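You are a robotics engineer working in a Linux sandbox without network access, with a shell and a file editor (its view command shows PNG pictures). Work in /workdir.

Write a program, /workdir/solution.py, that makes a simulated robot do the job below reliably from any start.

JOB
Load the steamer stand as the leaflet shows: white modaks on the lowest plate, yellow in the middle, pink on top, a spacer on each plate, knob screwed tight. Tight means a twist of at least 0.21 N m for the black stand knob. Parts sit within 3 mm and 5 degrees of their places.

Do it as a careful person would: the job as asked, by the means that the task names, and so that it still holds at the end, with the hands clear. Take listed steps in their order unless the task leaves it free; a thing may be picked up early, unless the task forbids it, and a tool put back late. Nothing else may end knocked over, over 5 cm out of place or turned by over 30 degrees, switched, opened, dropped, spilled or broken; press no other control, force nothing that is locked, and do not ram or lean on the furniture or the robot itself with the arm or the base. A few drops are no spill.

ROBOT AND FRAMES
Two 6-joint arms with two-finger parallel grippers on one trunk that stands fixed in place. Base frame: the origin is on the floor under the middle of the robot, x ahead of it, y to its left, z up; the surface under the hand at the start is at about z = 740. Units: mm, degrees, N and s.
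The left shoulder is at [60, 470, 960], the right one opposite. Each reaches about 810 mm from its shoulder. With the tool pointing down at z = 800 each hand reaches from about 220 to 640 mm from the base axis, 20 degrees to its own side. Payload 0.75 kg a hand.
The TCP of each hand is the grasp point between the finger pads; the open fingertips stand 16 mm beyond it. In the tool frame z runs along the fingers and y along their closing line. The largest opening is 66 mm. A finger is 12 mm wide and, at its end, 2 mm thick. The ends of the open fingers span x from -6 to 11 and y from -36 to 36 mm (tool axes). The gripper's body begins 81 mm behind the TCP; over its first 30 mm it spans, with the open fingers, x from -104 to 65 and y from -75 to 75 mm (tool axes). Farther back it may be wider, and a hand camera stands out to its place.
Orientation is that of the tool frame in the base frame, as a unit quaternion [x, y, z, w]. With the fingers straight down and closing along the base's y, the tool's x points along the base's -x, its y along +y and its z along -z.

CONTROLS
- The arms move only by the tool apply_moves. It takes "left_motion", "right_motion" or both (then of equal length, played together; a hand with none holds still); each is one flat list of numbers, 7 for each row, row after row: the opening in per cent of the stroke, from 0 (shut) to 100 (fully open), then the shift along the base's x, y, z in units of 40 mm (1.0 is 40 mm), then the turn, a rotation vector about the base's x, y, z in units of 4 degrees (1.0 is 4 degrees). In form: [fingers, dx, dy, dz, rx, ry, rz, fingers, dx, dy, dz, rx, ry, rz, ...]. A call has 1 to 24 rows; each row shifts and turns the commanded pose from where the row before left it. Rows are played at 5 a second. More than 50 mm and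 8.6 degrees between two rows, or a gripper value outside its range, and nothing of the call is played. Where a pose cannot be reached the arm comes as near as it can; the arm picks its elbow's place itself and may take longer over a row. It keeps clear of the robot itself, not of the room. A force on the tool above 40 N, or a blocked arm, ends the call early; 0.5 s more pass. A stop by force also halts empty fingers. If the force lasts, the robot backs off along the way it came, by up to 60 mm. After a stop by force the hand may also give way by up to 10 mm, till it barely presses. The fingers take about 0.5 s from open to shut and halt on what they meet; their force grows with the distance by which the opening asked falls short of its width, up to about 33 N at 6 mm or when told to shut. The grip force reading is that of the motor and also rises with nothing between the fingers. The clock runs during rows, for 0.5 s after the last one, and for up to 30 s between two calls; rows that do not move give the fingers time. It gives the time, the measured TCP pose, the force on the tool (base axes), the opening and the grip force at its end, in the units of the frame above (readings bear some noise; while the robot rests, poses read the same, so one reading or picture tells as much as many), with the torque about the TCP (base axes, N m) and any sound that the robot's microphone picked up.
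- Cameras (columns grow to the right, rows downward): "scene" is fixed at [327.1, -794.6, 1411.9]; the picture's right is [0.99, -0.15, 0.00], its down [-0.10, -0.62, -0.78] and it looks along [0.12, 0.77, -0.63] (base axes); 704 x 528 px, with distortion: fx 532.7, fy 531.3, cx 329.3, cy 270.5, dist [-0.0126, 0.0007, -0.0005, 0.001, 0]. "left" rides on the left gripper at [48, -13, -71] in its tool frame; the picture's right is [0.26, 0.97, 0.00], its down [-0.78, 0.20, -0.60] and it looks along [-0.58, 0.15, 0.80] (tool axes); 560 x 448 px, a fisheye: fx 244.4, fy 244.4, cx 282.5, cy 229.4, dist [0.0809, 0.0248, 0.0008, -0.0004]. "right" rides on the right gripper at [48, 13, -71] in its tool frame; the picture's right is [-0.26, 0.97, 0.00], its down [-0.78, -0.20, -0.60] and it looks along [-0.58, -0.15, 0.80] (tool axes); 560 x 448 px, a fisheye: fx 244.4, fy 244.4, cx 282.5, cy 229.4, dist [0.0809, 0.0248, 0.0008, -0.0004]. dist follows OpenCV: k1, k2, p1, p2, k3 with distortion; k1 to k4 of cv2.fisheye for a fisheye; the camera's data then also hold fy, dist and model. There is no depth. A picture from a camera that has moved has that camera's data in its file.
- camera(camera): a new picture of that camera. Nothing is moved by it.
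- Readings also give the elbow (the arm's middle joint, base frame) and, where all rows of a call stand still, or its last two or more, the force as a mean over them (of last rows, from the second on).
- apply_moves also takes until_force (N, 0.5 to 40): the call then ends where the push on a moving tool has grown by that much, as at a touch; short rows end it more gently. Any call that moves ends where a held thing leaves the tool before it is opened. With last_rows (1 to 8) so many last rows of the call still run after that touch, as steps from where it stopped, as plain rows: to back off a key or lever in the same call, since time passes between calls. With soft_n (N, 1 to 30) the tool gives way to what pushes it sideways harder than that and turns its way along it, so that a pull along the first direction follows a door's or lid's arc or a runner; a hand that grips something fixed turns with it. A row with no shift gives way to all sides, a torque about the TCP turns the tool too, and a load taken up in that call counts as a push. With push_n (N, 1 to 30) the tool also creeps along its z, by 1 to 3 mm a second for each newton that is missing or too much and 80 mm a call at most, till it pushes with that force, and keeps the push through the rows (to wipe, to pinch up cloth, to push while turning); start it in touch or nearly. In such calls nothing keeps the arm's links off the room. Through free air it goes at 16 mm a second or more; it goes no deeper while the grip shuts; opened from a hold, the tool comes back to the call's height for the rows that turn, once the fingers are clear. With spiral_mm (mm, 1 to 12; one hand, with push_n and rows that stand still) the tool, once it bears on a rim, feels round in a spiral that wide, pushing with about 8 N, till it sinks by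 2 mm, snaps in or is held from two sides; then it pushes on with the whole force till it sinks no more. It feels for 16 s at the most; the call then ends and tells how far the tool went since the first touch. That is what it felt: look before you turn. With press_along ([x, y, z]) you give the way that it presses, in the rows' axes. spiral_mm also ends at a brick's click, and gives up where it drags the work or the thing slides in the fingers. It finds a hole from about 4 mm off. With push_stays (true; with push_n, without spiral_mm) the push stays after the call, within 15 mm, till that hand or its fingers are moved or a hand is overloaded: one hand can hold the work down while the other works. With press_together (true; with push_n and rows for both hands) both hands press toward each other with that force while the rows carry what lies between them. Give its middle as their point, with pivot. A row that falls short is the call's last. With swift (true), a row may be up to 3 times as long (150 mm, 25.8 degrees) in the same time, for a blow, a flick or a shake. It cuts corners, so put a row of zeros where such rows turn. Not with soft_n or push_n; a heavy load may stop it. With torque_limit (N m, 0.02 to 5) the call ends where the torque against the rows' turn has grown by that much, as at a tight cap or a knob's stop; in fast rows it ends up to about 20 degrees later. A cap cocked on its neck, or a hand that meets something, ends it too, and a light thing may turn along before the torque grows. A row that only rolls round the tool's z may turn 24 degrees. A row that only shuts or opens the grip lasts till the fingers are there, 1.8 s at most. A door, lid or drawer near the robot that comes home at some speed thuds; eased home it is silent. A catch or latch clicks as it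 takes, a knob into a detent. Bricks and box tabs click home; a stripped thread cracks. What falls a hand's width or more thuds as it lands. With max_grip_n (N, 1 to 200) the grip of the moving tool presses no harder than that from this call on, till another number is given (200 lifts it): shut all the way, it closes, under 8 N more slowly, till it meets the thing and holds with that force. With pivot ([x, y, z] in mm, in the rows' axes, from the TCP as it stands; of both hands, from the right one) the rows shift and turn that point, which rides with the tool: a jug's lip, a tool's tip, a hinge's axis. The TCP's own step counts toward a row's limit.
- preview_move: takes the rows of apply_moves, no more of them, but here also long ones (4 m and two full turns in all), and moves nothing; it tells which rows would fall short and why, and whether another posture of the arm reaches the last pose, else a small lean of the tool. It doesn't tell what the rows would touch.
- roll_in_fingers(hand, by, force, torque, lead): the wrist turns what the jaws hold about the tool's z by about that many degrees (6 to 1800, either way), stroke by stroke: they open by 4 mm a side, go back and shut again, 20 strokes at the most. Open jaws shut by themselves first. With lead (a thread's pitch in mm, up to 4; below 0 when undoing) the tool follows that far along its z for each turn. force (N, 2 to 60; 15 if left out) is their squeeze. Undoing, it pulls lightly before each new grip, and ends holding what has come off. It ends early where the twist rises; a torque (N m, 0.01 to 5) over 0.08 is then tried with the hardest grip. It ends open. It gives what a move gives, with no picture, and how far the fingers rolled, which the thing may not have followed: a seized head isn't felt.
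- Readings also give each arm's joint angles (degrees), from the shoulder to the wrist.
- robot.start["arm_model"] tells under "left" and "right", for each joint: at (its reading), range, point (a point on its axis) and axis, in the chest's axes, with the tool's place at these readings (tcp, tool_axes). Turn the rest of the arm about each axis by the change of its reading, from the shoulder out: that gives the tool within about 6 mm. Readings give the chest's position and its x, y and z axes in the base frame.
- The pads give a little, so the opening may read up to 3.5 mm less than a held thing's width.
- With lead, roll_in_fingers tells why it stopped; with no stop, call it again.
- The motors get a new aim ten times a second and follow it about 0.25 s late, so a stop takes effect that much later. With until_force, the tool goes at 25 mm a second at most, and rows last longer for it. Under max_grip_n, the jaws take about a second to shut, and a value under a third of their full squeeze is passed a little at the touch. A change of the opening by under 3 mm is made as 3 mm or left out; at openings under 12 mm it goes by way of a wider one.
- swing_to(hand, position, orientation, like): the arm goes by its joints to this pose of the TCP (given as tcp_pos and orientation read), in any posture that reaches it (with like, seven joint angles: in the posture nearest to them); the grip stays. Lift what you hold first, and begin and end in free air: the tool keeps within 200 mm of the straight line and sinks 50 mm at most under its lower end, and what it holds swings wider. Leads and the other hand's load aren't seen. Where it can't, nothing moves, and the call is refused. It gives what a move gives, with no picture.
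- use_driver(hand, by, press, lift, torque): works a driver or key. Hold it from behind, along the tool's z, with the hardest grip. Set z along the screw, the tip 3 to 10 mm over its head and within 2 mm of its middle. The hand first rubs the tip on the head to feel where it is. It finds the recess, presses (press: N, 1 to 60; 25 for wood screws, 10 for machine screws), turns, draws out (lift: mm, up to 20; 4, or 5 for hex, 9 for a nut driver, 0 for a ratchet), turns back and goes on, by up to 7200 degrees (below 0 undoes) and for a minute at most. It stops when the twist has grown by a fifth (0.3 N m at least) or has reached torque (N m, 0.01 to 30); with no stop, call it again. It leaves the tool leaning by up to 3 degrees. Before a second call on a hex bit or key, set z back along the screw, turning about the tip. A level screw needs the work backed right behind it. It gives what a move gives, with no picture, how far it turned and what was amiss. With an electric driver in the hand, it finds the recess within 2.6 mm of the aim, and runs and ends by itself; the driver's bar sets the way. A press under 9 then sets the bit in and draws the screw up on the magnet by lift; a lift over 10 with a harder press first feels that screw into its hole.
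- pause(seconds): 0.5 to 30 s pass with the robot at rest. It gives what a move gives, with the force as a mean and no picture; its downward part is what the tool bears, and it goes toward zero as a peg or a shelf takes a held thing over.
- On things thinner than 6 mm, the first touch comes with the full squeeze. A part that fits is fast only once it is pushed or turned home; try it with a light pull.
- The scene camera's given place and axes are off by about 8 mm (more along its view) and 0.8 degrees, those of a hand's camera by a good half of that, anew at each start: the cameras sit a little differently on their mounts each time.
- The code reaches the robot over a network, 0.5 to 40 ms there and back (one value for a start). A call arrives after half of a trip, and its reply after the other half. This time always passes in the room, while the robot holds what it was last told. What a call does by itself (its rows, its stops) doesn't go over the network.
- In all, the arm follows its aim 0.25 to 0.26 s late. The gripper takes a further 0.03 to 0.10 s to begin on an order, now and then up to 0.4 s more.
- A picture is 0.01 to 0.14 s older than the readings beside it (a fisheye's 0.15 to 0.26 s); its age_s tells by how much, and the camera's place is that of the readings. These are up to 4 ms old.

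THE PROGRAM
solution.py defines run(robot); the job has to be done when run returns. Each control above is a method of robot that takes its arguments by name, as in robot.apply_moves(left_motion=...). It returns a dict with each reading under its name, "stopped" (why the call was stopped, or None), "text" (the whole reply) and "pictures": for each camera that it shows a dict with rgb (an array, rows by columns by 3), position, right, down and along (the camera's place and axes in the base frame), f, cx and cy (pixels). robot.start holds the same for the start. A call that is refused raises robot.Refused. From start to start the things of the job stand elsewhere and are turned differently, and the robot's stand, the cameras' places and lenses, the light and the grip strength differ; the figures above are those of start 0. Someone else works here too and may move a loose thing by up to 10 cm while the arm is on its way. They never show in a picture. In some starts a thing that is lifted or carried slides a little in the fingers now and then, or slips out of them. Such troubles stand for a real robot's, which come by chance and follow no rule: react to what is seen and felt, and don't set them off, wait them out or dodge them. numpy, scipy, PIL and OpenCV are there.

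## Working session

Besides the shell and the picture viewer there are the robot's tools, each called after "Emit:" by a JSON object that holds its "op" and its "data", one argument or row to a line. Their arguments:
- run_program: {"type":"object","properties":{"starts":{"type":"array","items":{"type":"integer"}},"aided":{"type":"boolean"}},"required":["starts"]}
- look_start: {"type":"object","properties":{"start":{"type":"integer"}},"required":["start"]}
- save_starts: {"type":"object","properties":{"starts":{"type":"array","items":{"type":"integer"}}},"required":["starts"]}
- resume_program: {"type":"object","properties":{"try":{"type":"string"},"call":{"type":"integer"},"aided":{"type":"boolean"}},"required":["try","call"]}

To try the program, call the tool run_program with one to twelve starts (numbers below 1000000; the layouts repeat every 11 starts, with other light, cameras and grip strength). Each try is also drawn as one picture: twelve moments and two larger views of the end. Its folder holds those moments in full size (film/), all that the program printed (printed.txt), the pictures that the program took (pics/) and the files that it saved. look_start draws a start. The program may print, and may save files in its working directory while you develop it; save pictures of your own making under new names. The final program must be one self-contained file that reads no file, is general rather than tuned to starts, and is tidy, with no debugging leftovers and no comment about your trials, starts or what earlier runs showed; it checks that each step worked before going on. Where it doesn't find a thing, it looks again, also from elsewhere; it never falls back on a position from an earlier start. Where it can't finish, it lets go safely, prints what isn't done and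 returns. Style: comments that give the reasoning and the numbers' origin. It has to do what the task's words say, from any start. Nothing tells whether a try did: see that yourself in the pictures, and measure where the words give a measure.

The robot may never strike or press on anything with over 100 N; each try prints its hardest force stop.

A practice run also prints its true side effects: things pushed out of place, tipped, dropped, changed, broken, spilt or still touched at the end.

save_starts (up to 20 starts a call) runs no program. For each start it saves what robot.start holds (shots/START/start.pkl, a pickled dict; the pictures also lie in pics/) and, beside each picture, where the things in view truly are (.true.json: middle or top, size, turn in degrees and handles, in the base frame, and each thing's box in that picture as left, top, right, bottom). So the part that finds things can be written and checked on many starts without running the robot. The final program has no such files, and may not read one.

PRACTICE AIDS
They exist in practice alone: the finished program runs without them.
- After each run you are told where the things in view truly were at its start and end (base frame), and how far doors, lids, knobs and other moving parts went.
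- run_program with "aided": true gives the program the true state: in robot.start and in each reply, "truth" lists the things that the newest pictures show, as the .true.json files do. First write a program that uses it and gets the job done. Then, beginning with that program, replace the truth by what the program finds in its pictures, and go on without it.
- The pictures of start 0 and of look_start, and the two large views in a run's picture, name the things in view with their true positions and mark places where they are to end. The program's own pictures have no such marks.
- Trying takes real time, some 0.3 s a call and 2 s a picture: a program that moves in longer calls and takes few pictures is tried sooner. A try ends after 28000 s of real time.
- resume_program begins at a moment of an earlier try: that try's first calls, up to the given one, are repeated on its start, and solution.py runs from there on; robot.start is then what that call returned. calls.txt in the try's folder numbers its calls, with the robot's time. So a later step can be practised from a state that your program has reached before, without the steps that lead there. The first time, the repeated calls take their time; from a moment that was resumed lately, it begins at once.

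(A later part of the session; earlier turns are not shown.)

```bash
cd /workdir && sed -n 1,360p src/g_job.py
```

```text
# ------------------------------------------------------------------- the job

class Grip:
    """How a part is taken: the place on its axis at height waist comes to the point pad of the
    tool, with the jaws that far open; shut with that force, they then read about width."""

    def __init__(self, waist, pad, opening, width, weight, force=200):
        self.waist, self.pad = waist * UP, np.array(pad, float)
        self.opening, self.width, self.weight, self.force = opening, width, weight, force

    def tcp(self, p, R):
        return p + self.waist - R @ self.pad


# Hub, spacer and knob are gripped from the side, at a slant that leaves the rod free above them.
# To be turned the knob has to lie on the tool's axis. A modak dents from 7 N on; it is taken by
# its belly and in the middle of the pads, lest they squeeze it out.
SLANT = 52.
SLANTS = SLANT, 44.   # the steeper one reaches farther, but not far down the rod
TIPPING = -40., 50.   # a quarter turn apart; at both the hand just clears the table
GRIPS = {PLATE: Grip(14, (5.9, 0, 7.1), 38, 21, .1), SPACER: Grip(15, (5.9, 0, 7.1), 40, 21, .06),
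         KNOB: Grip(15, (5.9, 0, 7.1), 50, 32, .02), FALLEN: Grip(11, (3, 0, 11), 40, 21, .06),
         **{kind: Grip(14.5, (2.5, 0, 8), 54, 33, .03, 5) for kind in MODAKS}}
TURNING = Grip(11, (0, 0, 10), 44, 32, 0)
KNOB_REST = ROD_TOP - 7   # the knob drops so far on the rod before its thread begins

# Here the left arm reaches the rod and the right one all four cups, which it does best when they
# lie to both sides of its line to the rod.
WORKPLACE = np.array([315., -22., TABLE])
CUP_YAW = bearing(WORKPLACE - SHOULDER['right']) + 46
TRAY_MARGIN = 66.   # the tray's corners lie up to 60 mm beyond its modaks
ASTRAY = 10.   # mm that the stand may be off that place
REACH = 720.   # farther from the left shoulder, the arm is too stretched for a good grip on a hub
HOVER = 48.    # a carried part clears the modaks' tips
NARROW = 47.   # the jaws' opening round a modak between its neighbours on a plate


def from_segment(p, a, b):
    return norm((p - a - np.clip((p - a) @ (b - a) / max((b - a) @ (b - a), 1), 0, 1) * (b - a))[:2])


def is_tight(twists):
    """Whether readings, less the wrist's friction, prove the 0.21 N m asked for. A single one may be
    0.1 off. Where weak fingers slip or the stand turns along, more of them make up for the margin."""
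    return any(sum(twist > least for twist in twists) >= n for n, least in ((2, .36), (4, .31), (12, .27)))


class Job(Room):

    def ways(self, arm, kind, p, tilts, columns, headings=range(0, 360, 10), rise=HOVER, opening=None):
        """(hardship, heading, tilt) of each workable way to hold a part at p, the easiest first.
        The camera's line of sight has to stay free like the hand itself. After a mishap a little
        chance is mixed in, so that the same way is not tried over and over."""
        grip, found = GRIPS[kind], []
        shape = hand_shape(arm.side, opening or grip.opening, np.linspace(arm.build.lens_p, grip.pad, 9)[:6])
        for heading, tilt in itertools.product(headings, tilts):
            R = pointing(heading, tilt)
            cost = hardship(arm, grip.tcp(p, R), R, rise, shape, columns)
            if cost < 1:
                aside = abs(wrap(heading - bearing(p - SHOULDER[arm.side])))
                found.append((cost + .02 * aside / 90 + self.whim * self.dice.random(), heading, tilt))
        return sorted(found)

    def side_ways(self, thing):
        """The hub grips best on its flats, which lie every 30 degrees from between the cups. For a
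        fallen spacer the hand heads along it, or a little aside where the wrist would be straight."""
        tilts, turns = {PLATE: (SLANTS, range(15, 375, 30)),
                        FALLEN: (TIPPING, (0, -12, 12, 180, 168, 192))}.get(thing.kind, (SLANTS, range(15, 375, 10)))
        headings = bearing(thing.R[:, 0]) + np.array(turns)
        return self.ways(self.left, thing.kind, thing.p, tilts, self.columns(thing), headings)

    # ---- taking and setting down

    def sight(self, arm, thing, off):
        """Looks at a part that stands within off mm of where it is thought to be."""
        view = arm.look()
        fit = refit(view, thing.kind, thing.p, thing.R, spread(off, off, 1.5, .5, .5, 5), off + 3)
        if not fit:
            raise Trouble(f'the {thing.kind.name} is not where it was')
        thing.p, thing.R = fit.pose()
        return view

    def check_hold(self, arm):
        """Measures how the part lies in the fingers now. They flatten a modak from 37 mm on."""
        view, (p, R), kind = arm.look(), arm.pose(), arm.held.kind
        fit = refit(view, kind, p + R @ arm.hold[0], R @ arm.hold[1], spread(.8, .3, .8, 1.5, 2, 3, axes=R), 6,
                    R @ np.diag([1, min(arm.opening / 37, 1), 1]) @ R.T)
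        if not fit or arm.opening < GRIPS[kind].width - 6:
            raise Trouble(f'the {kind.name} is not in the fingers as it should be')
        arm.hold = fit.in_tool()
        return view

    def carried(self, arm):
        p, R = arm.pose()
        return p + R @ arm.hold[0]

    def holding(self, arm, p, R):
        """The tool pose near R at which the held part stands upright at p."""
        R = turn(np.cross(R @ arm.hold[1][:, 2], UP) / DEG) @ R
        return p - R @ arm.hold[0], R

    def take(self, arm, thing, R):
        grip = GRIPS[thing.kind]
        arm.fingers(grip.opening if thing in self.loose else NARROW, 3, max_grip_n=200)
        self.go(arm, grip.tcp(thing.p, R) + HOVER * UP, R)
        self.sight(arm, thing, 6)
        arm.line(grip.tcp(thing.p, R) + 5 * UP, R, 15)
        for _ in range(3):
            arm.settle(grip.tcp(thing.p, R), R, (1.2, 1.2, 1.2, 2.5), grip.pad, 4)
            self.sight(arm, thing, 1.5)
            miss = arm.miss(grip.tcp(thing.p, R), R, grip.pad)
            if norm(miss[:2]) < 2 and abs(miss[2]) < 2:
                break
        else:
            raise Trouble(f'the hand does not get to the {thing.kind.name}')
        if abs(arm.fingers(0, 7, max_grip_n=grip.force) - grip.width) > 5:
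            raise Trouble(f'the fingers did not shut on the {thing.kind.name}')
        p, R = arm.pose()
        if thing.kind is FALLEN:   # the jaws have turned it square to them
            thing.R = rz(bearing(R[:, 1]) - 90)
        arm.held, arm.hold, arm.payload = thing, ((thing.p - p) @ R * [1, 0, 1], R.T @ thing.R), grip.weight
        arm.origin = thing.p, R, self.loose if thing in self.loose else self.loaded
        arm.origin[2].remove(thing)
        arm.line(p + HOVER * UP, R, 15)
        self.check_hold(arm)

    def let_go(self, arm, where, opening):
        thing = arm.held
        thing.p, thing.R, thing.checked = self.carried(arm), arm.pose()[1] @ arm.hold[1], False
        where.append(thing)
        arm.held, arm.payload = None, 0.
        arm.fingers(opening, 5)
        return thing

    def free_place(self, arm, kind, near, keep_clear):
        """The bare place on the table that is nearest to near and easy to reach."""
        places = [np.array([x, y, TABLE]) for x in range(300, 760, 20) for y in range(-560, 580, 20)]
        for p in sorted(places, key=lambda p: norm(p - near)):
            if (norm((p - SHOULDER[arm.side])[:2]) < 640 and keep_clear(p, kind)
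                    and all(norm((p - other.p)[:2]) > kind.radius + other.kind.radius + 14
                            for other in self.loose if other.p is not near)):
                rim = p + ring(kind.radius + 8, 0, 24)
                bare = sample(self.bare, (rim[:, :2] - [axis[0] for axis in self.GRID]) / 5) > .5
                if np.all(bare | (norm((rim - near)[:, :2]) < kind.radius + 15)):
                    yield p

    def set_aside(self, thing, keep_clear):
        """Carries a part to the nearest free place. A fallen spacer is tipped upright on the way."""
        arm, ups = self.left, self.side_ways(thing)
        if not ups:
            raise Trouble(f'the {thing.kind.name} is out of reach')
        _, heading, tilt = ups[0]
        kind, tip = (SPACER, -90 * np.sign(tilt)) if thing.kind is FALLEN else (thing.kind, 0)
        for p in self.free_place(arm, kind, thing.p, keep_clear):
            downs = self.ways(arm, kind, p, [tilt + tip], self.columns(thing))
            if downs and downs[0][0] < .3 + self.whim:
                place = p, pointing(*downs[0][1:]), self.loose
                self.take(arm, thing, pointing(heading, tilt))
                if tip:
                    offset, R = arm.hold
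                    arm.hold = offset + R @ (FALLEN.middle - ry(tip) @ SPACER.middle), R @ ry(tip)
                    thing.kind, arm.origin = SPACER, place
                self.set_down(arm, *place)
                return self.park(arm)
        raise Trouble(f'there is no free place for the {kind.name}')

    def clear_way(self, keep_clear, kinds):
        for thing in [thing for thing in self.loose if thing.kind in kinds]:
            if not keep_clear(thing.p, thing.kind):
                self.set_aside(thing, keep_clear)

    def see_fallen(self, thing):
        """Whether a spacer lies on its side, which only a close view from straight above tells for
        sure. For a far one the hand is rolled round, so that its camera looks back."""
        wishes = [(far, 0, tilt, roll) for far in (170, 230) for tilt, roll in ((15, 140), (-15, 0))]
        if not self.go_see(self.left, thing.p, wishes):
            return False
        view = self.left.look()
        standing, lying = (fit_resting(view, kind, thing.p) for kind in (SPACER, FALLEN))
        if not lying or lying.fill < .8 or lying.share < max(.4, standing.share if standing else 0):
            return False
        thing.kind, (thing.p, thing.R) = FALLEN, lying.pose()
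        return True

    def right_spacers(self):
        """Stands up spacers that have slipped out and toppled. The knob makes way for that; one that
        has rolled against a plate waits till the plate is on the rod."""
        def off_stand(p, kind):
            return norm(p - WORKPLACE) > PLATE.radius + kind.radius + 50

        for thing in filter(self.see_fallen, self.all(SPACER) + self.all(FALLEN)):
            if not self.side_ways(thing):
                self.clear_way(lambda p, kind: off_stand(p, kind) and norm(p - thing.p) > 140, [KNOB])
            if self.side_ways(thing):
                self.set_aside(thing, off_stand)
        self.park(self.left)

    def draw_in(self, plate, depth):
        """Draws a far plate within reach, with the shut fingers hooked into its nearest cup: its rim
        gives them no hold. It swings in behind that cup, by about half. The fingers' aim lies depth
        mm under the plate's face, so that the soft arm presses on it."""
        arm, inward = self.left, at_height(SHOULDER['left'] - plate.p, 0)
        pull, corner = unit(inward) * (norm(inward) - REACH + 35), np.array([8.6, 0, 16])
        cup = max(CUPS, key=lambda cup: plate.R @ cup @ pull)
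        end = at_height(plate.p + pull + (plate.R @ cup - norm(cup) * unit(pull)) / 2, TABLE)
        self.clear_way(lambda p, kind: from_segment(p, plate.p, end) > PLATE.radius + kind.radius + 12, (SPACER, KNOB))

        def tcp(R, z):
            return plate.p + plate.R @ cup + CUP_RADIUS / 2 * unit(pull) + z * UP - R @ corner

        shape, columns = hand_shape('left', 0), self.columns(plate)
        cost, R = min(((max(hardship(arm, tcp(R, 0) + k * pull, R, HOVER, shape, columns) for k in (0, .5, 1)), R)
                       for R in (pointing(bearing(-inward) + swing, tilt)
                                 for swing in (0, -20, 20) for tilt in range(20, 50, 5))), key=lambda way: way[0])
        if cost > 1:
            raise Trouble('the plate is out of reach')
        arm.fingers(66, 3, max_grip_n=200)
        self.go(arm, tcp(R, HOVER), R)
        self.sight(arm, plate, 6)
        arm.fingers(0)
        arm.line(tcp(R, 8), R, 12)
        arm.sink(8 + depth)
        arm.line(tcp(R, -depth) + pull + CUP_RADIUS / 2 * unit(pull), R, 6, free=False)
        arm.line(arm.pose()[0] + HOVER * UP, R, 12, free=False)
        plate.p = end
        arm.fingers(66)
        self.search(arm)

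    def fetch_plate(self):
        """Sees to it that a plate lies within reach."""
        def distance(plate):
            return norm((plate.p - SHOULDER['left'])[:2])

        for depth in 8, 11, 14:
            plate = min(self.find(self.left, PLATE), key=distance)
            if distance(plate) > REACH:
                self.draw_in(plate, depth)

    def set_down(self, arm, p, R, where):
        self.go(arm, *self.holding(arm, p + HOVER * UP, R), 15)
        arm.line(*self.holding(arm, p + 4 * UP, R), 15)
        arm.sink((arm.pose()[0] - self.holding(arm, p, R)[0])[2] + 1)
        thing = self.let_go(arm, where, GRIPS[arm.held.kind].opening)
        thing.p = at_height(thing.p, p[2])
        arm.line(arm.pose()[0] + HOVER * UP)
        self.sight(arm, thing, 6)

    def recover(self):
        """After a mishap: puts back what is still held, draws the hands clear and looks round. What
        has slipped out over its place on the stand counts as there till a look tells."""
        busy = [arm for arm in self.arms if arm.held or arm.pose()[0][2] < self.OVERVIEW_HEIGHT - 15]
        for arm in busy:
            arm.payload *= bool(arm.held)
            rod = min((norm(((self.carried(arm) if arm.held else arm.pose()[0]) - stand.p)[:2])
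                       for stand in self.all(STAND)), default=np.inf)
            if arm.held and arm.fingers(0, 3) < GRIPS[arm.held.kind].width - 6:
                self.let_go(arm, self.loaded if rod < (70 if arm.held.kind in MODAKS else 8) else [], NARROW)
            elif not arm.held:
                arm.fingers(max(arm.opening, NARROW))
            p = arm.pose()[0]
            arm.line(at_height(p, max(p[2] + 20, ROD_TOP + 50)) if rod < 25 else p + 40 * UP, speed=10, free=False)
            if arm.held:
                self.set_down(arm, *arm.origin)
            self.park(arm)
        for arm in busy or self.arms:
            self.search(arm)
            self.park(arm)

    # ---- the stand

    def beside_tray(self, p):
        """The place nearest to p, on its left, where the stand's foot is clear of the tray."""
        for shift in range(0, 300, 2):
            if all(norm((p + [0, shift, 0] - thing.p)[:2]) > STAND.radius + TRAY_MARGIN
                   for thing in self.loose if thing.kind in MODAKS and thing.p[1] < p[1] + 60):
                break
        return p + [0, shift, 0]

    def rod_grip(self, stand, track):
        """The arm that slides the stand along the track most easily, and its pose for a place of the
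        stand and a distance short of the rod. A low grip is the steadiest; a high and flat one
        reaches farther and clears the robot's base."""
        def pose(arm, rise, tilt, swing, p, back=0.):
            heading = bearing(p - SHOULDER[arm.side]) + swing
            return at_height(p, BOSS_TOP + rise) - (back + 2) * toward(heading), pointing(heading, tilt)

        columns, shapes, found = self.columns(stand), {arm: hand_shape(arm.side, 66) for arm in self.arms}, []
        for way in itertools.product(self.arms, (32, 75, 120), (44, SLANT, 60, 68), range(-60, 61, 10)):
            arm, rise, tilt, _ = way
            cost = max(hardship(arm, *pose(*way, p, back), 0, shapes[arm], columns) for p in track for back in (0, 50))
            if cost < 1:
                found.append((cost + rise / 150 + abs(tilt - SLANT) / 80 + self.whim * self.dice.random(), way))
        if not found:
            raise Trouble('the stand is out of reach')
        way = min(found, key=lambda item: item[0])[1]
        return way[0], functools.partial(pose, *way)

    def bring_stand(self):
        """Clears its way, then slides the stand by its rod to where both arms reach it."""
        stand, goal = self.find(self.right, STAND)[0], self.beside_tray(WORKPLACE)
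        if norm(stand.p - goal) < ASTRAY - 3:
            return
        track = [stand.p] + [self.beside_tray(p) for p in np.linspace(stand.p, goal, 7)[1:]]

        def keep_clear(p, kind):
            return (min(from_segment(p, a, b) for a, b in zip(track, track[1:])) > STAND.radius + kind.radius + 12
                    and norm((p - goal)[:2]) > PLATE.radius + kind.radius + 25)

        self.clear_way(keep_clear, (PLATE, SPACER, KNOB))
        arm, pose = self.rod_grip(stand, track)
        arm.fingers(66, 3, max_grip_n=200)
        if self.go_see(arm, stand.p, [(far, 0, 25, 0) for far in (230, 290, 350)]):
            self.sight(arm, stand, 6)
        self.go(arm, *pose(stand.p, 50), 15)
        arm.line(*pose(stand.p), 15)
        if abs(arm.fingers(0, 6) - 2 * ROD_RADIUS) > 3:
            raise Trouble('the fingers did not shut on the rod')
        # The hand bears most of the weight, yet trails its aim under the foot's friction; what is
        # missing is added next time.
        p, R = pose(stand.p)
        rod, lead, arm.payload = at_height(stand.p - p, 0) @ R, np.zeros(3), .5
        arm.follow(arm.paced([arm.q] + [arm.joints(*pose(p)) for p in track[1:]], 8), False)
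        for tries in range(8, -1, -1):
            p, R = arm.pose()
            stand.p = at_height(p + R @ rod, TABLE)
            if norm(goal - stand.p) < 3.5 or not tries:
                break
            lead += .7 * (goal - stand.p)
            arm.line(*pose(goal + lead), 8, free=False)
        arm.payload = 0.
        arm.line(*pose(stand.p), 5, free=False)
        arm.fingers(66)
        arm.line(pose(stand.p, 50)[0] + 50 * UP)
        self.park(arm)

    def count(self, kind):
        return sum(thing.kind is kind for thing in self.loaded)

    def seat(self):
        """The height at which the next part comes to rest on the rod."""
        return BOSS_TOP + sum(thing.kind.height for thing in self.loaded if thing.kind not in MODAKS)

    def sight_rod(self, view):
        """A point in line with the rod, or None. A rod at the rim of the search may be placed a whole
        width off, so that rim lies well beyond where the stand may be. Above the last spacer too
        little of the rod shows to pick it out of the background, so that spacer leads the way."""
        p, seat = self.all(STAND)[0].p, self.seat()
        if seat < ROD_TOP - 20:
            return sight_post(view, p, ROD_RADIUS, max(seat + 4, ROD_TOP - 80), ROD_TOP - 1.5, ASTRAY + 3 * ROD_RADIUS)
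        p = sight_post(view, p, SPACER.radius, seat - 30, seat - 2, 10)
        return p if p is None else sight_post(view, p, ROD_RADIUS, seat + 6, ROD_TOP, 1.2)

    def rod_views(self, R):
        """Places to both sides of the rod for the left hand, turned as for threading."""
        ahead, top = unit(at_height(R[:, 2], 0)), at_height(self.all(STAND)[0].p, ROD_TOP + 35)
        return [top + side * np.cross(UP, ahead) - back * ahead
                for side, back in ((35, 10), (0, 10), (-35, 10), (-20, 30), (20, 30))]
```

```bash
cd /workdir && sed -n 360,700p src/g_job.py; cat src/h_run.py
```

```text
    def locate_rod(self, R):
        """Where the rod stands. Three lines of sight that fan out have to meet; after further views
        they may miss each other by a little more."""
        arm, stand, lines = self.left, self.all(STAND)[0], []
        for place, allowed in zip(self.rod_views(R), (0, 0, .6, .6, .9)):
            self.go(arm, place, R, 15)
            view = arm.look()
            p = self.sight_rod(view)
            if p is not None:
                normal = np.cross(UP, unit(at_height(p - view.p, 0)))
                lines.append([*normal[:2], normal @ p])
            for n in range(len(lines), 2, -1):
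                for some in map(np.array, itertools.combinations(lines, n)):
                    crossing, _, _, fan = np.linalg.lstsq(some[:, :2], some[:, 2], rcond=None)
                    if fan[1] > .25 and np.abs(some @ [*crossing, -1]).max() < allowed:
                        stand.p = at_height(crossing, TABLE)
                        return stand.p
        raise Trouble('the rod is not where it was')

    def enter(self, arm, rod, R):
        """Sets the held part on the rod's tip. Pictures tell distances worst along the line of sight,
        so further tries shift along it. Only what has begun to sink is pushed hard: on the tip's
        flat a part skids off, or tips over in the fingers and so merely seems to sink."""
        entered = KNOB_REST + 3.5 if arm.held.kind is KNOB else ROD_TOP - 14
        self.check_hold(arm)
        for shift in -.5, -2.2, 1.3, -3.8, 3, -.5, -2.2, 1.3:
            aim = at_height(rod, ROD_TOP + 3.5) + shift * unit(at_height(R[:, 2], 0))
            arm.line(*self.holding(arm, aim + .5 * UP, R), 8)
            arm.settle(*self.holding(arm, aim, R), (.5, 1.5, .8, 3), arm.hold[0], 10)
            arm.sink(9)
            for depth, wiggle, begun in (9, .6, np.inf), (14, .6, ROD_TOP - 4), (24, 1.5, ROD_TOP - 4):
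                if entered < self.carried(arm)[2] < begun:
                    arm.sink(depth, wiggle)
            if self.carried(arm)[2] < entered:
                self.check_hold(arm)
                if self.carried(arm)[2] < entered + 1 and norm((self.carried(arm) - rod)[:2]) < 7:
                    return
            arm.sink(self.carried(arm)[2] - ROD_TOP - 15)
            self.check_hold(arm)
        raise Trouble(f'the {arm.held.kind.name} does not go on the rod')

    def put_on_rod(self, kind):
        arm, seat, options = self.left, KNOB_REST if kind is KNOB else self.seat(), []
        if kind is PLATE:
            self.fetch_plate()
        self.find(arm, kind)
        stand = self.find(arm, STAND)[0]
        columns = [[*stand.p[:2], ROD_RADIUS, ROD_TOP]] + self.columns(
            stand, *(thing for thing in self.loaded if thing.kind not in MODAKS))
        downs = self.ways(arm, kind, at_height(stand.p, seat), SLANTS, columns, range(0, 360, 5), ROD_TOP + 25 - seat)
        downs = [way for way in downs for R in [pointing(*way[1:])]
                 if all(strain(arm.build.joints(p, R)) < 1.5 for p in self.rod_views(R))]
        for thing in self.all(kind):
            for (cost, heading, tilt), (more, final, same) in itertools.product(self.side_ways(thing), downs):
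                askew = wrap(bearing(thing.R[:, 0]) + final - heading - CUP_YAW, 90) if kind is PLATE else 0
                if tilt == same:
                    options.append((cost + more + (askew / 12) ** 2 + norm(thing.p - stand.p) / 1000
                                    + (SLANT - tilt) / 80, thing, pointing(heading, tilt), pointing(final, tilt)))
        if not options:
            raise Trouble(f'no {kind.name} is within reach')
        _, thing, up, R = min(options, key=lambda option: option[0])
        rod = self.locate_rod(R)
        if not self.loaded and norm(rod - self.beside_tray(WORKPLACE)) > ASTRAY:
            raise Trouble('the stand is not in its place')
        self.take(arm, thing, up)

        def at(z):
            return self.holding(arm, at_height(rod, z), R)

        def place():
            return self.carried(arm)

        self.go(arm, *at(ROD_TOP + 25))
        self.enter(arm, rod, R)
        rod = place()
        if kind is not KNOB:
            arm.line(*at(max(ROD_TOP - 60, seat + 4)), 10, free=False)
            self.check_hold(arm)
            arm.line(*at(seat + 4), 12, free=False)
        # Friction on the rod holds the soft arm back; the last millimetres the part slides alone.
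        arm.line(*at(seat - 3), 4, free=False)
        if place()[2] > seat + 4:
            arm.sink(10, 1.)
        if place()[2] > seat + 8:
            raise Trouble(f'the {kind.name} sticks on the rod')
        self.let_go(arm, self.loaded, GRIPS[kind].opening)
        arm.line(arm.pose()[0] - 50 * R[:, 2] + 20 * UP, R)
        self.see_seated(thing)

    def see_seated(self, thing):
        p = at_height(self.all(STAND)[0].p, KNOB_REST if thing.kind is KNOB else self.seat() - thing.kind.height)
        fit = refit(self.left.look(), thing.kind, p, rz(bearing(thing.R[:, 0])), spread(3, 3, 1.5, .5, .5, 8), 8)
        if fit and abs(fit.pose()[0][2] - p[2]) < 4:
            (thing.p, thing.R), thing.checked = fit.pose(), True
        return thing.checked

    def thread(self, kind, level):
        """Sees to it that the part of this kind and level sits on the rod."""
        if self.again or self.all(FALLEN):
            self.right_spacers()
        if not self.loaded:
            self.bring_stand()
        if self.count(kind) < level:
            self.put_on_rod(kind)
        thing = self.loaded[-1]
        for swing in 0, 25, -25:
            if not thing.checked:
                p = at_height(self.find(self.left, STAND)[0].p, self.seat() + 45)
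                heading = bearing(p - SHOULDER['left']) + swing
                self.go(self.left, p - 40 * toward(heading), pointing(heading, 35), 15)
                self.see_seated(thing)
        if not thing.checked:
            self.loaded.pop()
            raise Trouble(f'the {kind.name} does not sit on the rod')
        if kind is not PLATE:
            self.park(self.left)

    # ---- modaks

    def top_plate(self):
        return [thing for thing in self.loaded if thing.kind is PLATE][-1]

    def see_plate(self, view, off):
        """Measures the top plate anew; the stand and what lies on the plate go along."""
        plate = self.top_plate()
        fit = refit(view, PLATE, plate.p, plate.R, spread(off, off, off, .7, .7, off), off + 3)
        if not fit or fit.holes < 8:
            other = refit(view, PLATE, *seek_plate(view, plate.p, plate.R), spread(2, 2, 2, .7, .7, 2), 4)
            fit = other if other and other.holes >= 8 else fit
        if not fit:
            raise Trouble('the plate is not where it was')
        p, R = fit.pose()
        for thing in self.all(STAND) + self.loaded:
            if thing.kind not in MODAKS and thing is not plate:
                thing.p = at_height(p, thing.p[2])
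            elif thing.p[2] > plate.p[2]:
                thing.p = p + R @ ((thing.p - plate.p) @ plate.R)
        plate.p, plate.R = p, R

    def cup_error(self, modak, cup):
        plate = self.top_plate()
        return norm(((modak.p - plate.p) @ plate.R - cup)[:2])

    def modak_ways(self, kind, p, without, opening):
        """For each tilt of the hand, the easiest way to hold a modak at p."""
        plate = self.top_plate()
        below = [thing for thing in self.loaded if thing.kind is PLATE or thing.p[2] < plate.p[2]]
        return {tilt: way for tilt in (-10, 0, 10, 20, 30, 40) for way in self.ways(
            self.right, kind, p, [tilt], self.columns(*without, *below), range(0, 360, 6), HOVER, opening)[:1]}

    def modak_move(self, kind, placed, slack):
        """The next modak to carry, the hand's turn at both ends, and its cup. The hand keeps its
        tilt, so that the modak stays upright; far ones on the tray need much tilt, which the rod
        allows at two cups only. So all four are shared out at once, and one that is placed already
        may have to make way. The far cups come first."""
        plate = self.top_plate()
        wanted = len(CUPS) - len(placed)
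        things = placed + (self.find(self.right, kind, wanted) if wanted else [])
        cups = sorted(CUPS, key=lambda cup: -norm(plate.p + plate.R @ cup - SHOULDER['right']))
        sitting = [[thing for thing in placed if self.cup_error(thing, cup) < 2 * kind.radius] for cup in cups]
        ups = [self.modak_ways(kind, thing.p, [thing], NARROW if thing in placed else None) for thing in things]
        downs = [self.modak_ways(kind, plate.p + plate.R @ cup, there, NARROW) for cup, there in zip(cups, sitting)]
        costs, moves = np.full((len(cups), len(things)), 9.), {}
        for (i, cup), (k, thing) in itertools.product(enumerate(cups), enumerate(things)):
            if thing in placed and self.cup_error(thing, cup) < slack:
                costs[i, k] = -1
                continue
            for tilt in ups[k].keys() & downs[i].keys():
                cost = ups[k][tilt][0] + downs[i][tilt][0] + tilt / 400 + (thing not in sitting[i])
                if cost < costs[i, k]:
                    costs[i, k] = cost
                    if sitting[i] in ([], [thing]):
                        moves[i, k] = thing, pointing(*ups[k][tilt][1:]), pointing(*downs[i][tilt][1:]), cup
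        for pair in zip(*linear_sum_assignment(costs)):
            if pair in moves:
                return moves[pair]
        raise Trouble(f'no {kind.name} is within reach')

    def see_modak(self, view, thing, off):
        """Measures a modak on the top plate, which the same view has just measured."""
        plate = self.top_plate()
        p = plate.p + plate.R @ at_height((thing.p - plate.p) @ plate.R, PLATE_FACE)
        fit = refit(view, thing.kind, p, plate.R, spread(off, off, .2, .3, .3, 10, axes=plate.R), off + 2)
        if fit and fit.share > .35 and fit.seen > .7:
            thing.p, thing.R = fit.pose()
            thing.checked = True
        return thing.checked

    def carry_modak(self, thing, up, R, cup):
        arm, plate = self.right, self.top_plate()

        def at(rise):
            return self.holding(arm, plate.p + plate.R @ cup + rise * UP, R)

        self.take(arm, thing, up)
        self.go(arm, *at(HOVER), 15)
        self.see_plate(self.check_hold(arm), 4)
        arm.line(*at(6), 12)
        with contextlib.suppress(Trouble):   # from so near, too much may be hidden
            self.see_plate(self.check_hold(arm), 1.5)
        arm.settle(*at(2.5), (.7, 1.2, 1.5, 3), arm.hold[0], 6)
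        arm.nudge(*at(0), (.7, 1.2, 1.5, 3), arm.hold[0], False)
        self.let_go(arm, self.loaded, NARROW)
        arm.line(arm.pose()[0] + HOVER * UP, R, 15)
        view = arm.look()
        self.see_plate(view, 2)
        self.see_modak(view, thing, 3)

    def check_modak(self, thing):
        """Looks for a modak on the plate from up to three sides, and forgets it if it is not there."""
        arm = self.right
        arm.fingers(66, 3)
        for _, heading, tilt in sorted(self.modak_ways(thing.kind, thing.p, [thing], None).values())[:3]:
            R = pointing(heading, tilt)
            self.go(arm, GRIPS[thing.kind].tcp(thing.p, R) + HOVER * UP, R, 15)
            view = arm.look()
            self.see_plate(view, 4)
            if self.see_modak(view, thing, 3) or self.see_modak(view, thing, 15):
                return
        self.loaded.remove(thing)
        raise Trouble(f'a {thing.kind.name} is not in its cup')

    def fill(self, kind):
        """Fills the cups of the top plate and mends what sits askew. The slack keeps clear of the
        3 mm that are allowed by more than a measurement may be off."""
        for slack in [2.] * 8 + [2.5] * 6:
            placed = [thing for thing in self.loaded if thing.kind is kind]
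            for thing in placed:
                if not thing.checked:
                    self.check_modak(thing)
            if all(any(self.cup_error(thing, cup) < slack for thing in placed) for cup in CUPS):
                return self.park(self.right)
            self.carry_modak(*self.modak_move(kind, placed, slack))
        raise Trouble(f'a {kind.name} does not stay in its place')

    # ---- the knob

    def over_rod(self):
        """The right hand's turn for work on the knob: upright, with its last joint in mid range."""
        return pointing(bearing(self.top_plate().p - SHOULDER['right']), 0)

    def knob_height(self):
        """How far the knob is above the top spacer, seen from above it."""
        arm, plate, R = self.right, self.top_plate(), self.over_rod()
        self.go(arm, at_height(plate.p, ROD_TOP + 45), R, 12)
        view, seat = arm.look(), PLATE.height + SPACER.height
        self.see_plate(view, 5)
        fit = refit(view, KNOB, plate.p + plate.R @ [0, 0, seat + 4], plate.R, spread(.2, .2, 6, .3, .3, .3), 8)
        if not fit:
            self.loaded.pop()
            raise Trouble('the knob is not on the rod')
        return ((fit.pose()[0] - plate.p) @ plate.R)[2] - seat

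    def stroke(self, friction, twists):
        """Grips the knob and turns it by 300 degrees, till it is tight or till the fingers slip, and
        adds to the twists read. On the spacer they grow by about .01 N m a degree, so a long step
        from a loose knob cannot overdo it. The shoulder presses a little, which keeps the stand from
        turning along."""
        arm = self.right
        width = arm.fingers(0, 5)
        if abs(width - TURNING.width) > 4:
            raise Trouble('the fingers did not shut on the knob')
        stance = arm.q - arm.sag(arm.q)
        while arm.q[5] < 145 and arm.opening > width - 2 and not is_tight(twists):
            step = 25 if twists and max(twists[-3:]) < .12 else 5
            twists.append(arm.roll(min(arm.q[5] + step, 150), 8, stance + [0, .7, 0, 0, 0, 0]) - friction)
        arm.roll(arm.q[5], 8, stance)
        arm.fingers(TURNING.opening, 3)

    def tighten(self):
        """The last joint turns the knob while the others hold their place: roll_in_fingers lets the
        soft arm sink with each stroke. The grip is low enough for the knob's whole way down. Rolling
        back with open fingers tells how much of a twist reading is the wrist's own friction."""
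        arm, R, frictions, twists = self.right, self.over_rod(), [], []
        arm.fingers(TURNING.opening, 3, max_grip_n=200)
        self.knob_height()
        p = TURNING.tcp(at_height(self.top_plate().p, self.seat() - KNOB.height + 2), R)
        arm.line(p + 5 * UP, R, 12)

        def centre(*tolerances):
            if not any(arm.settle(p, rz(-arm.miss(p, R)[5]) @ R, each, TURNING.pad, 4) for each in tolerances):
                raise Trouble('the hand does not get to the knob')

        while not is_tight(twists):
            if len(frictions) > 15:   # twice as many strokes as the thread needs
                raise Trouble('the knob does not get tight')
            centre((3, 8, 3, 20))
            frictions.append(-arm.roll(-150, 20, arm.q - arm.sag(arm.q)))
            centre((1, 2, 1, 20), (2.5, 3, 2, 20))
            self.stroke(np.median(frictions), twists)
        arm.line(arm.pose()[0] + 35 * UP, speed=12, free=False)
        if self.knob_height() > 3.5:
            raise Trouble('the knob is stuck above the spacer')
        self.park(arm)

    def screw_knob(self):
        self.thread(KNOB, 1)
        self.tighten()

    # ---- the whole job

    def attempt(self, step, *arguments):
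        """Each step goes by what is known to be done, so it can be taken up again after a mishap."""
        for tries in range(10):
            self.again, self.whim = tries > 0, .1 * max(tries - 1, 0)
            try:
                if self.again:
                    self.recover()
                return step(*arguments)
            except MISHAPS as trouble:
                last = trouble
        raise last

    def give_up(self):
        """Leaves the hands empty and clear, as far as that can be done without dropping anything."""
        for _ in range(3):
            try:
                return self.recover()
            except MISHAPS as trouble:
                print(f'While letting go: {trouble}.')

    def steps(self):
        """What is to do, in the leaflet's order."""
        yield 'looking round', self.survey
        for level, kind in enumerate(MODAKS, 1):
            yield f'plate {level}', self.thread, PLATE, level
            yield f'spacer {level}', self.thread, SPACER, level
            yield f'the {kind.name}s', self.fill, kind
        yield 'the knob', self.screw_knob


def run(robot):
    job = Job(robot)
    steps = list(job.steps())
    for done, (name, step, *arguments) in enumerate(steps):
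        try:
            job.attempt(step, *arguments)
        except MISHAPS as trouble:
            job.give_up()
            print(f'Stopped at {name}: {trouble}.')
            print('Not done:', ', '.join(left[0] for left in steps[done:]))
            return
    print('The stand is loaded and its knob is tight.')
```

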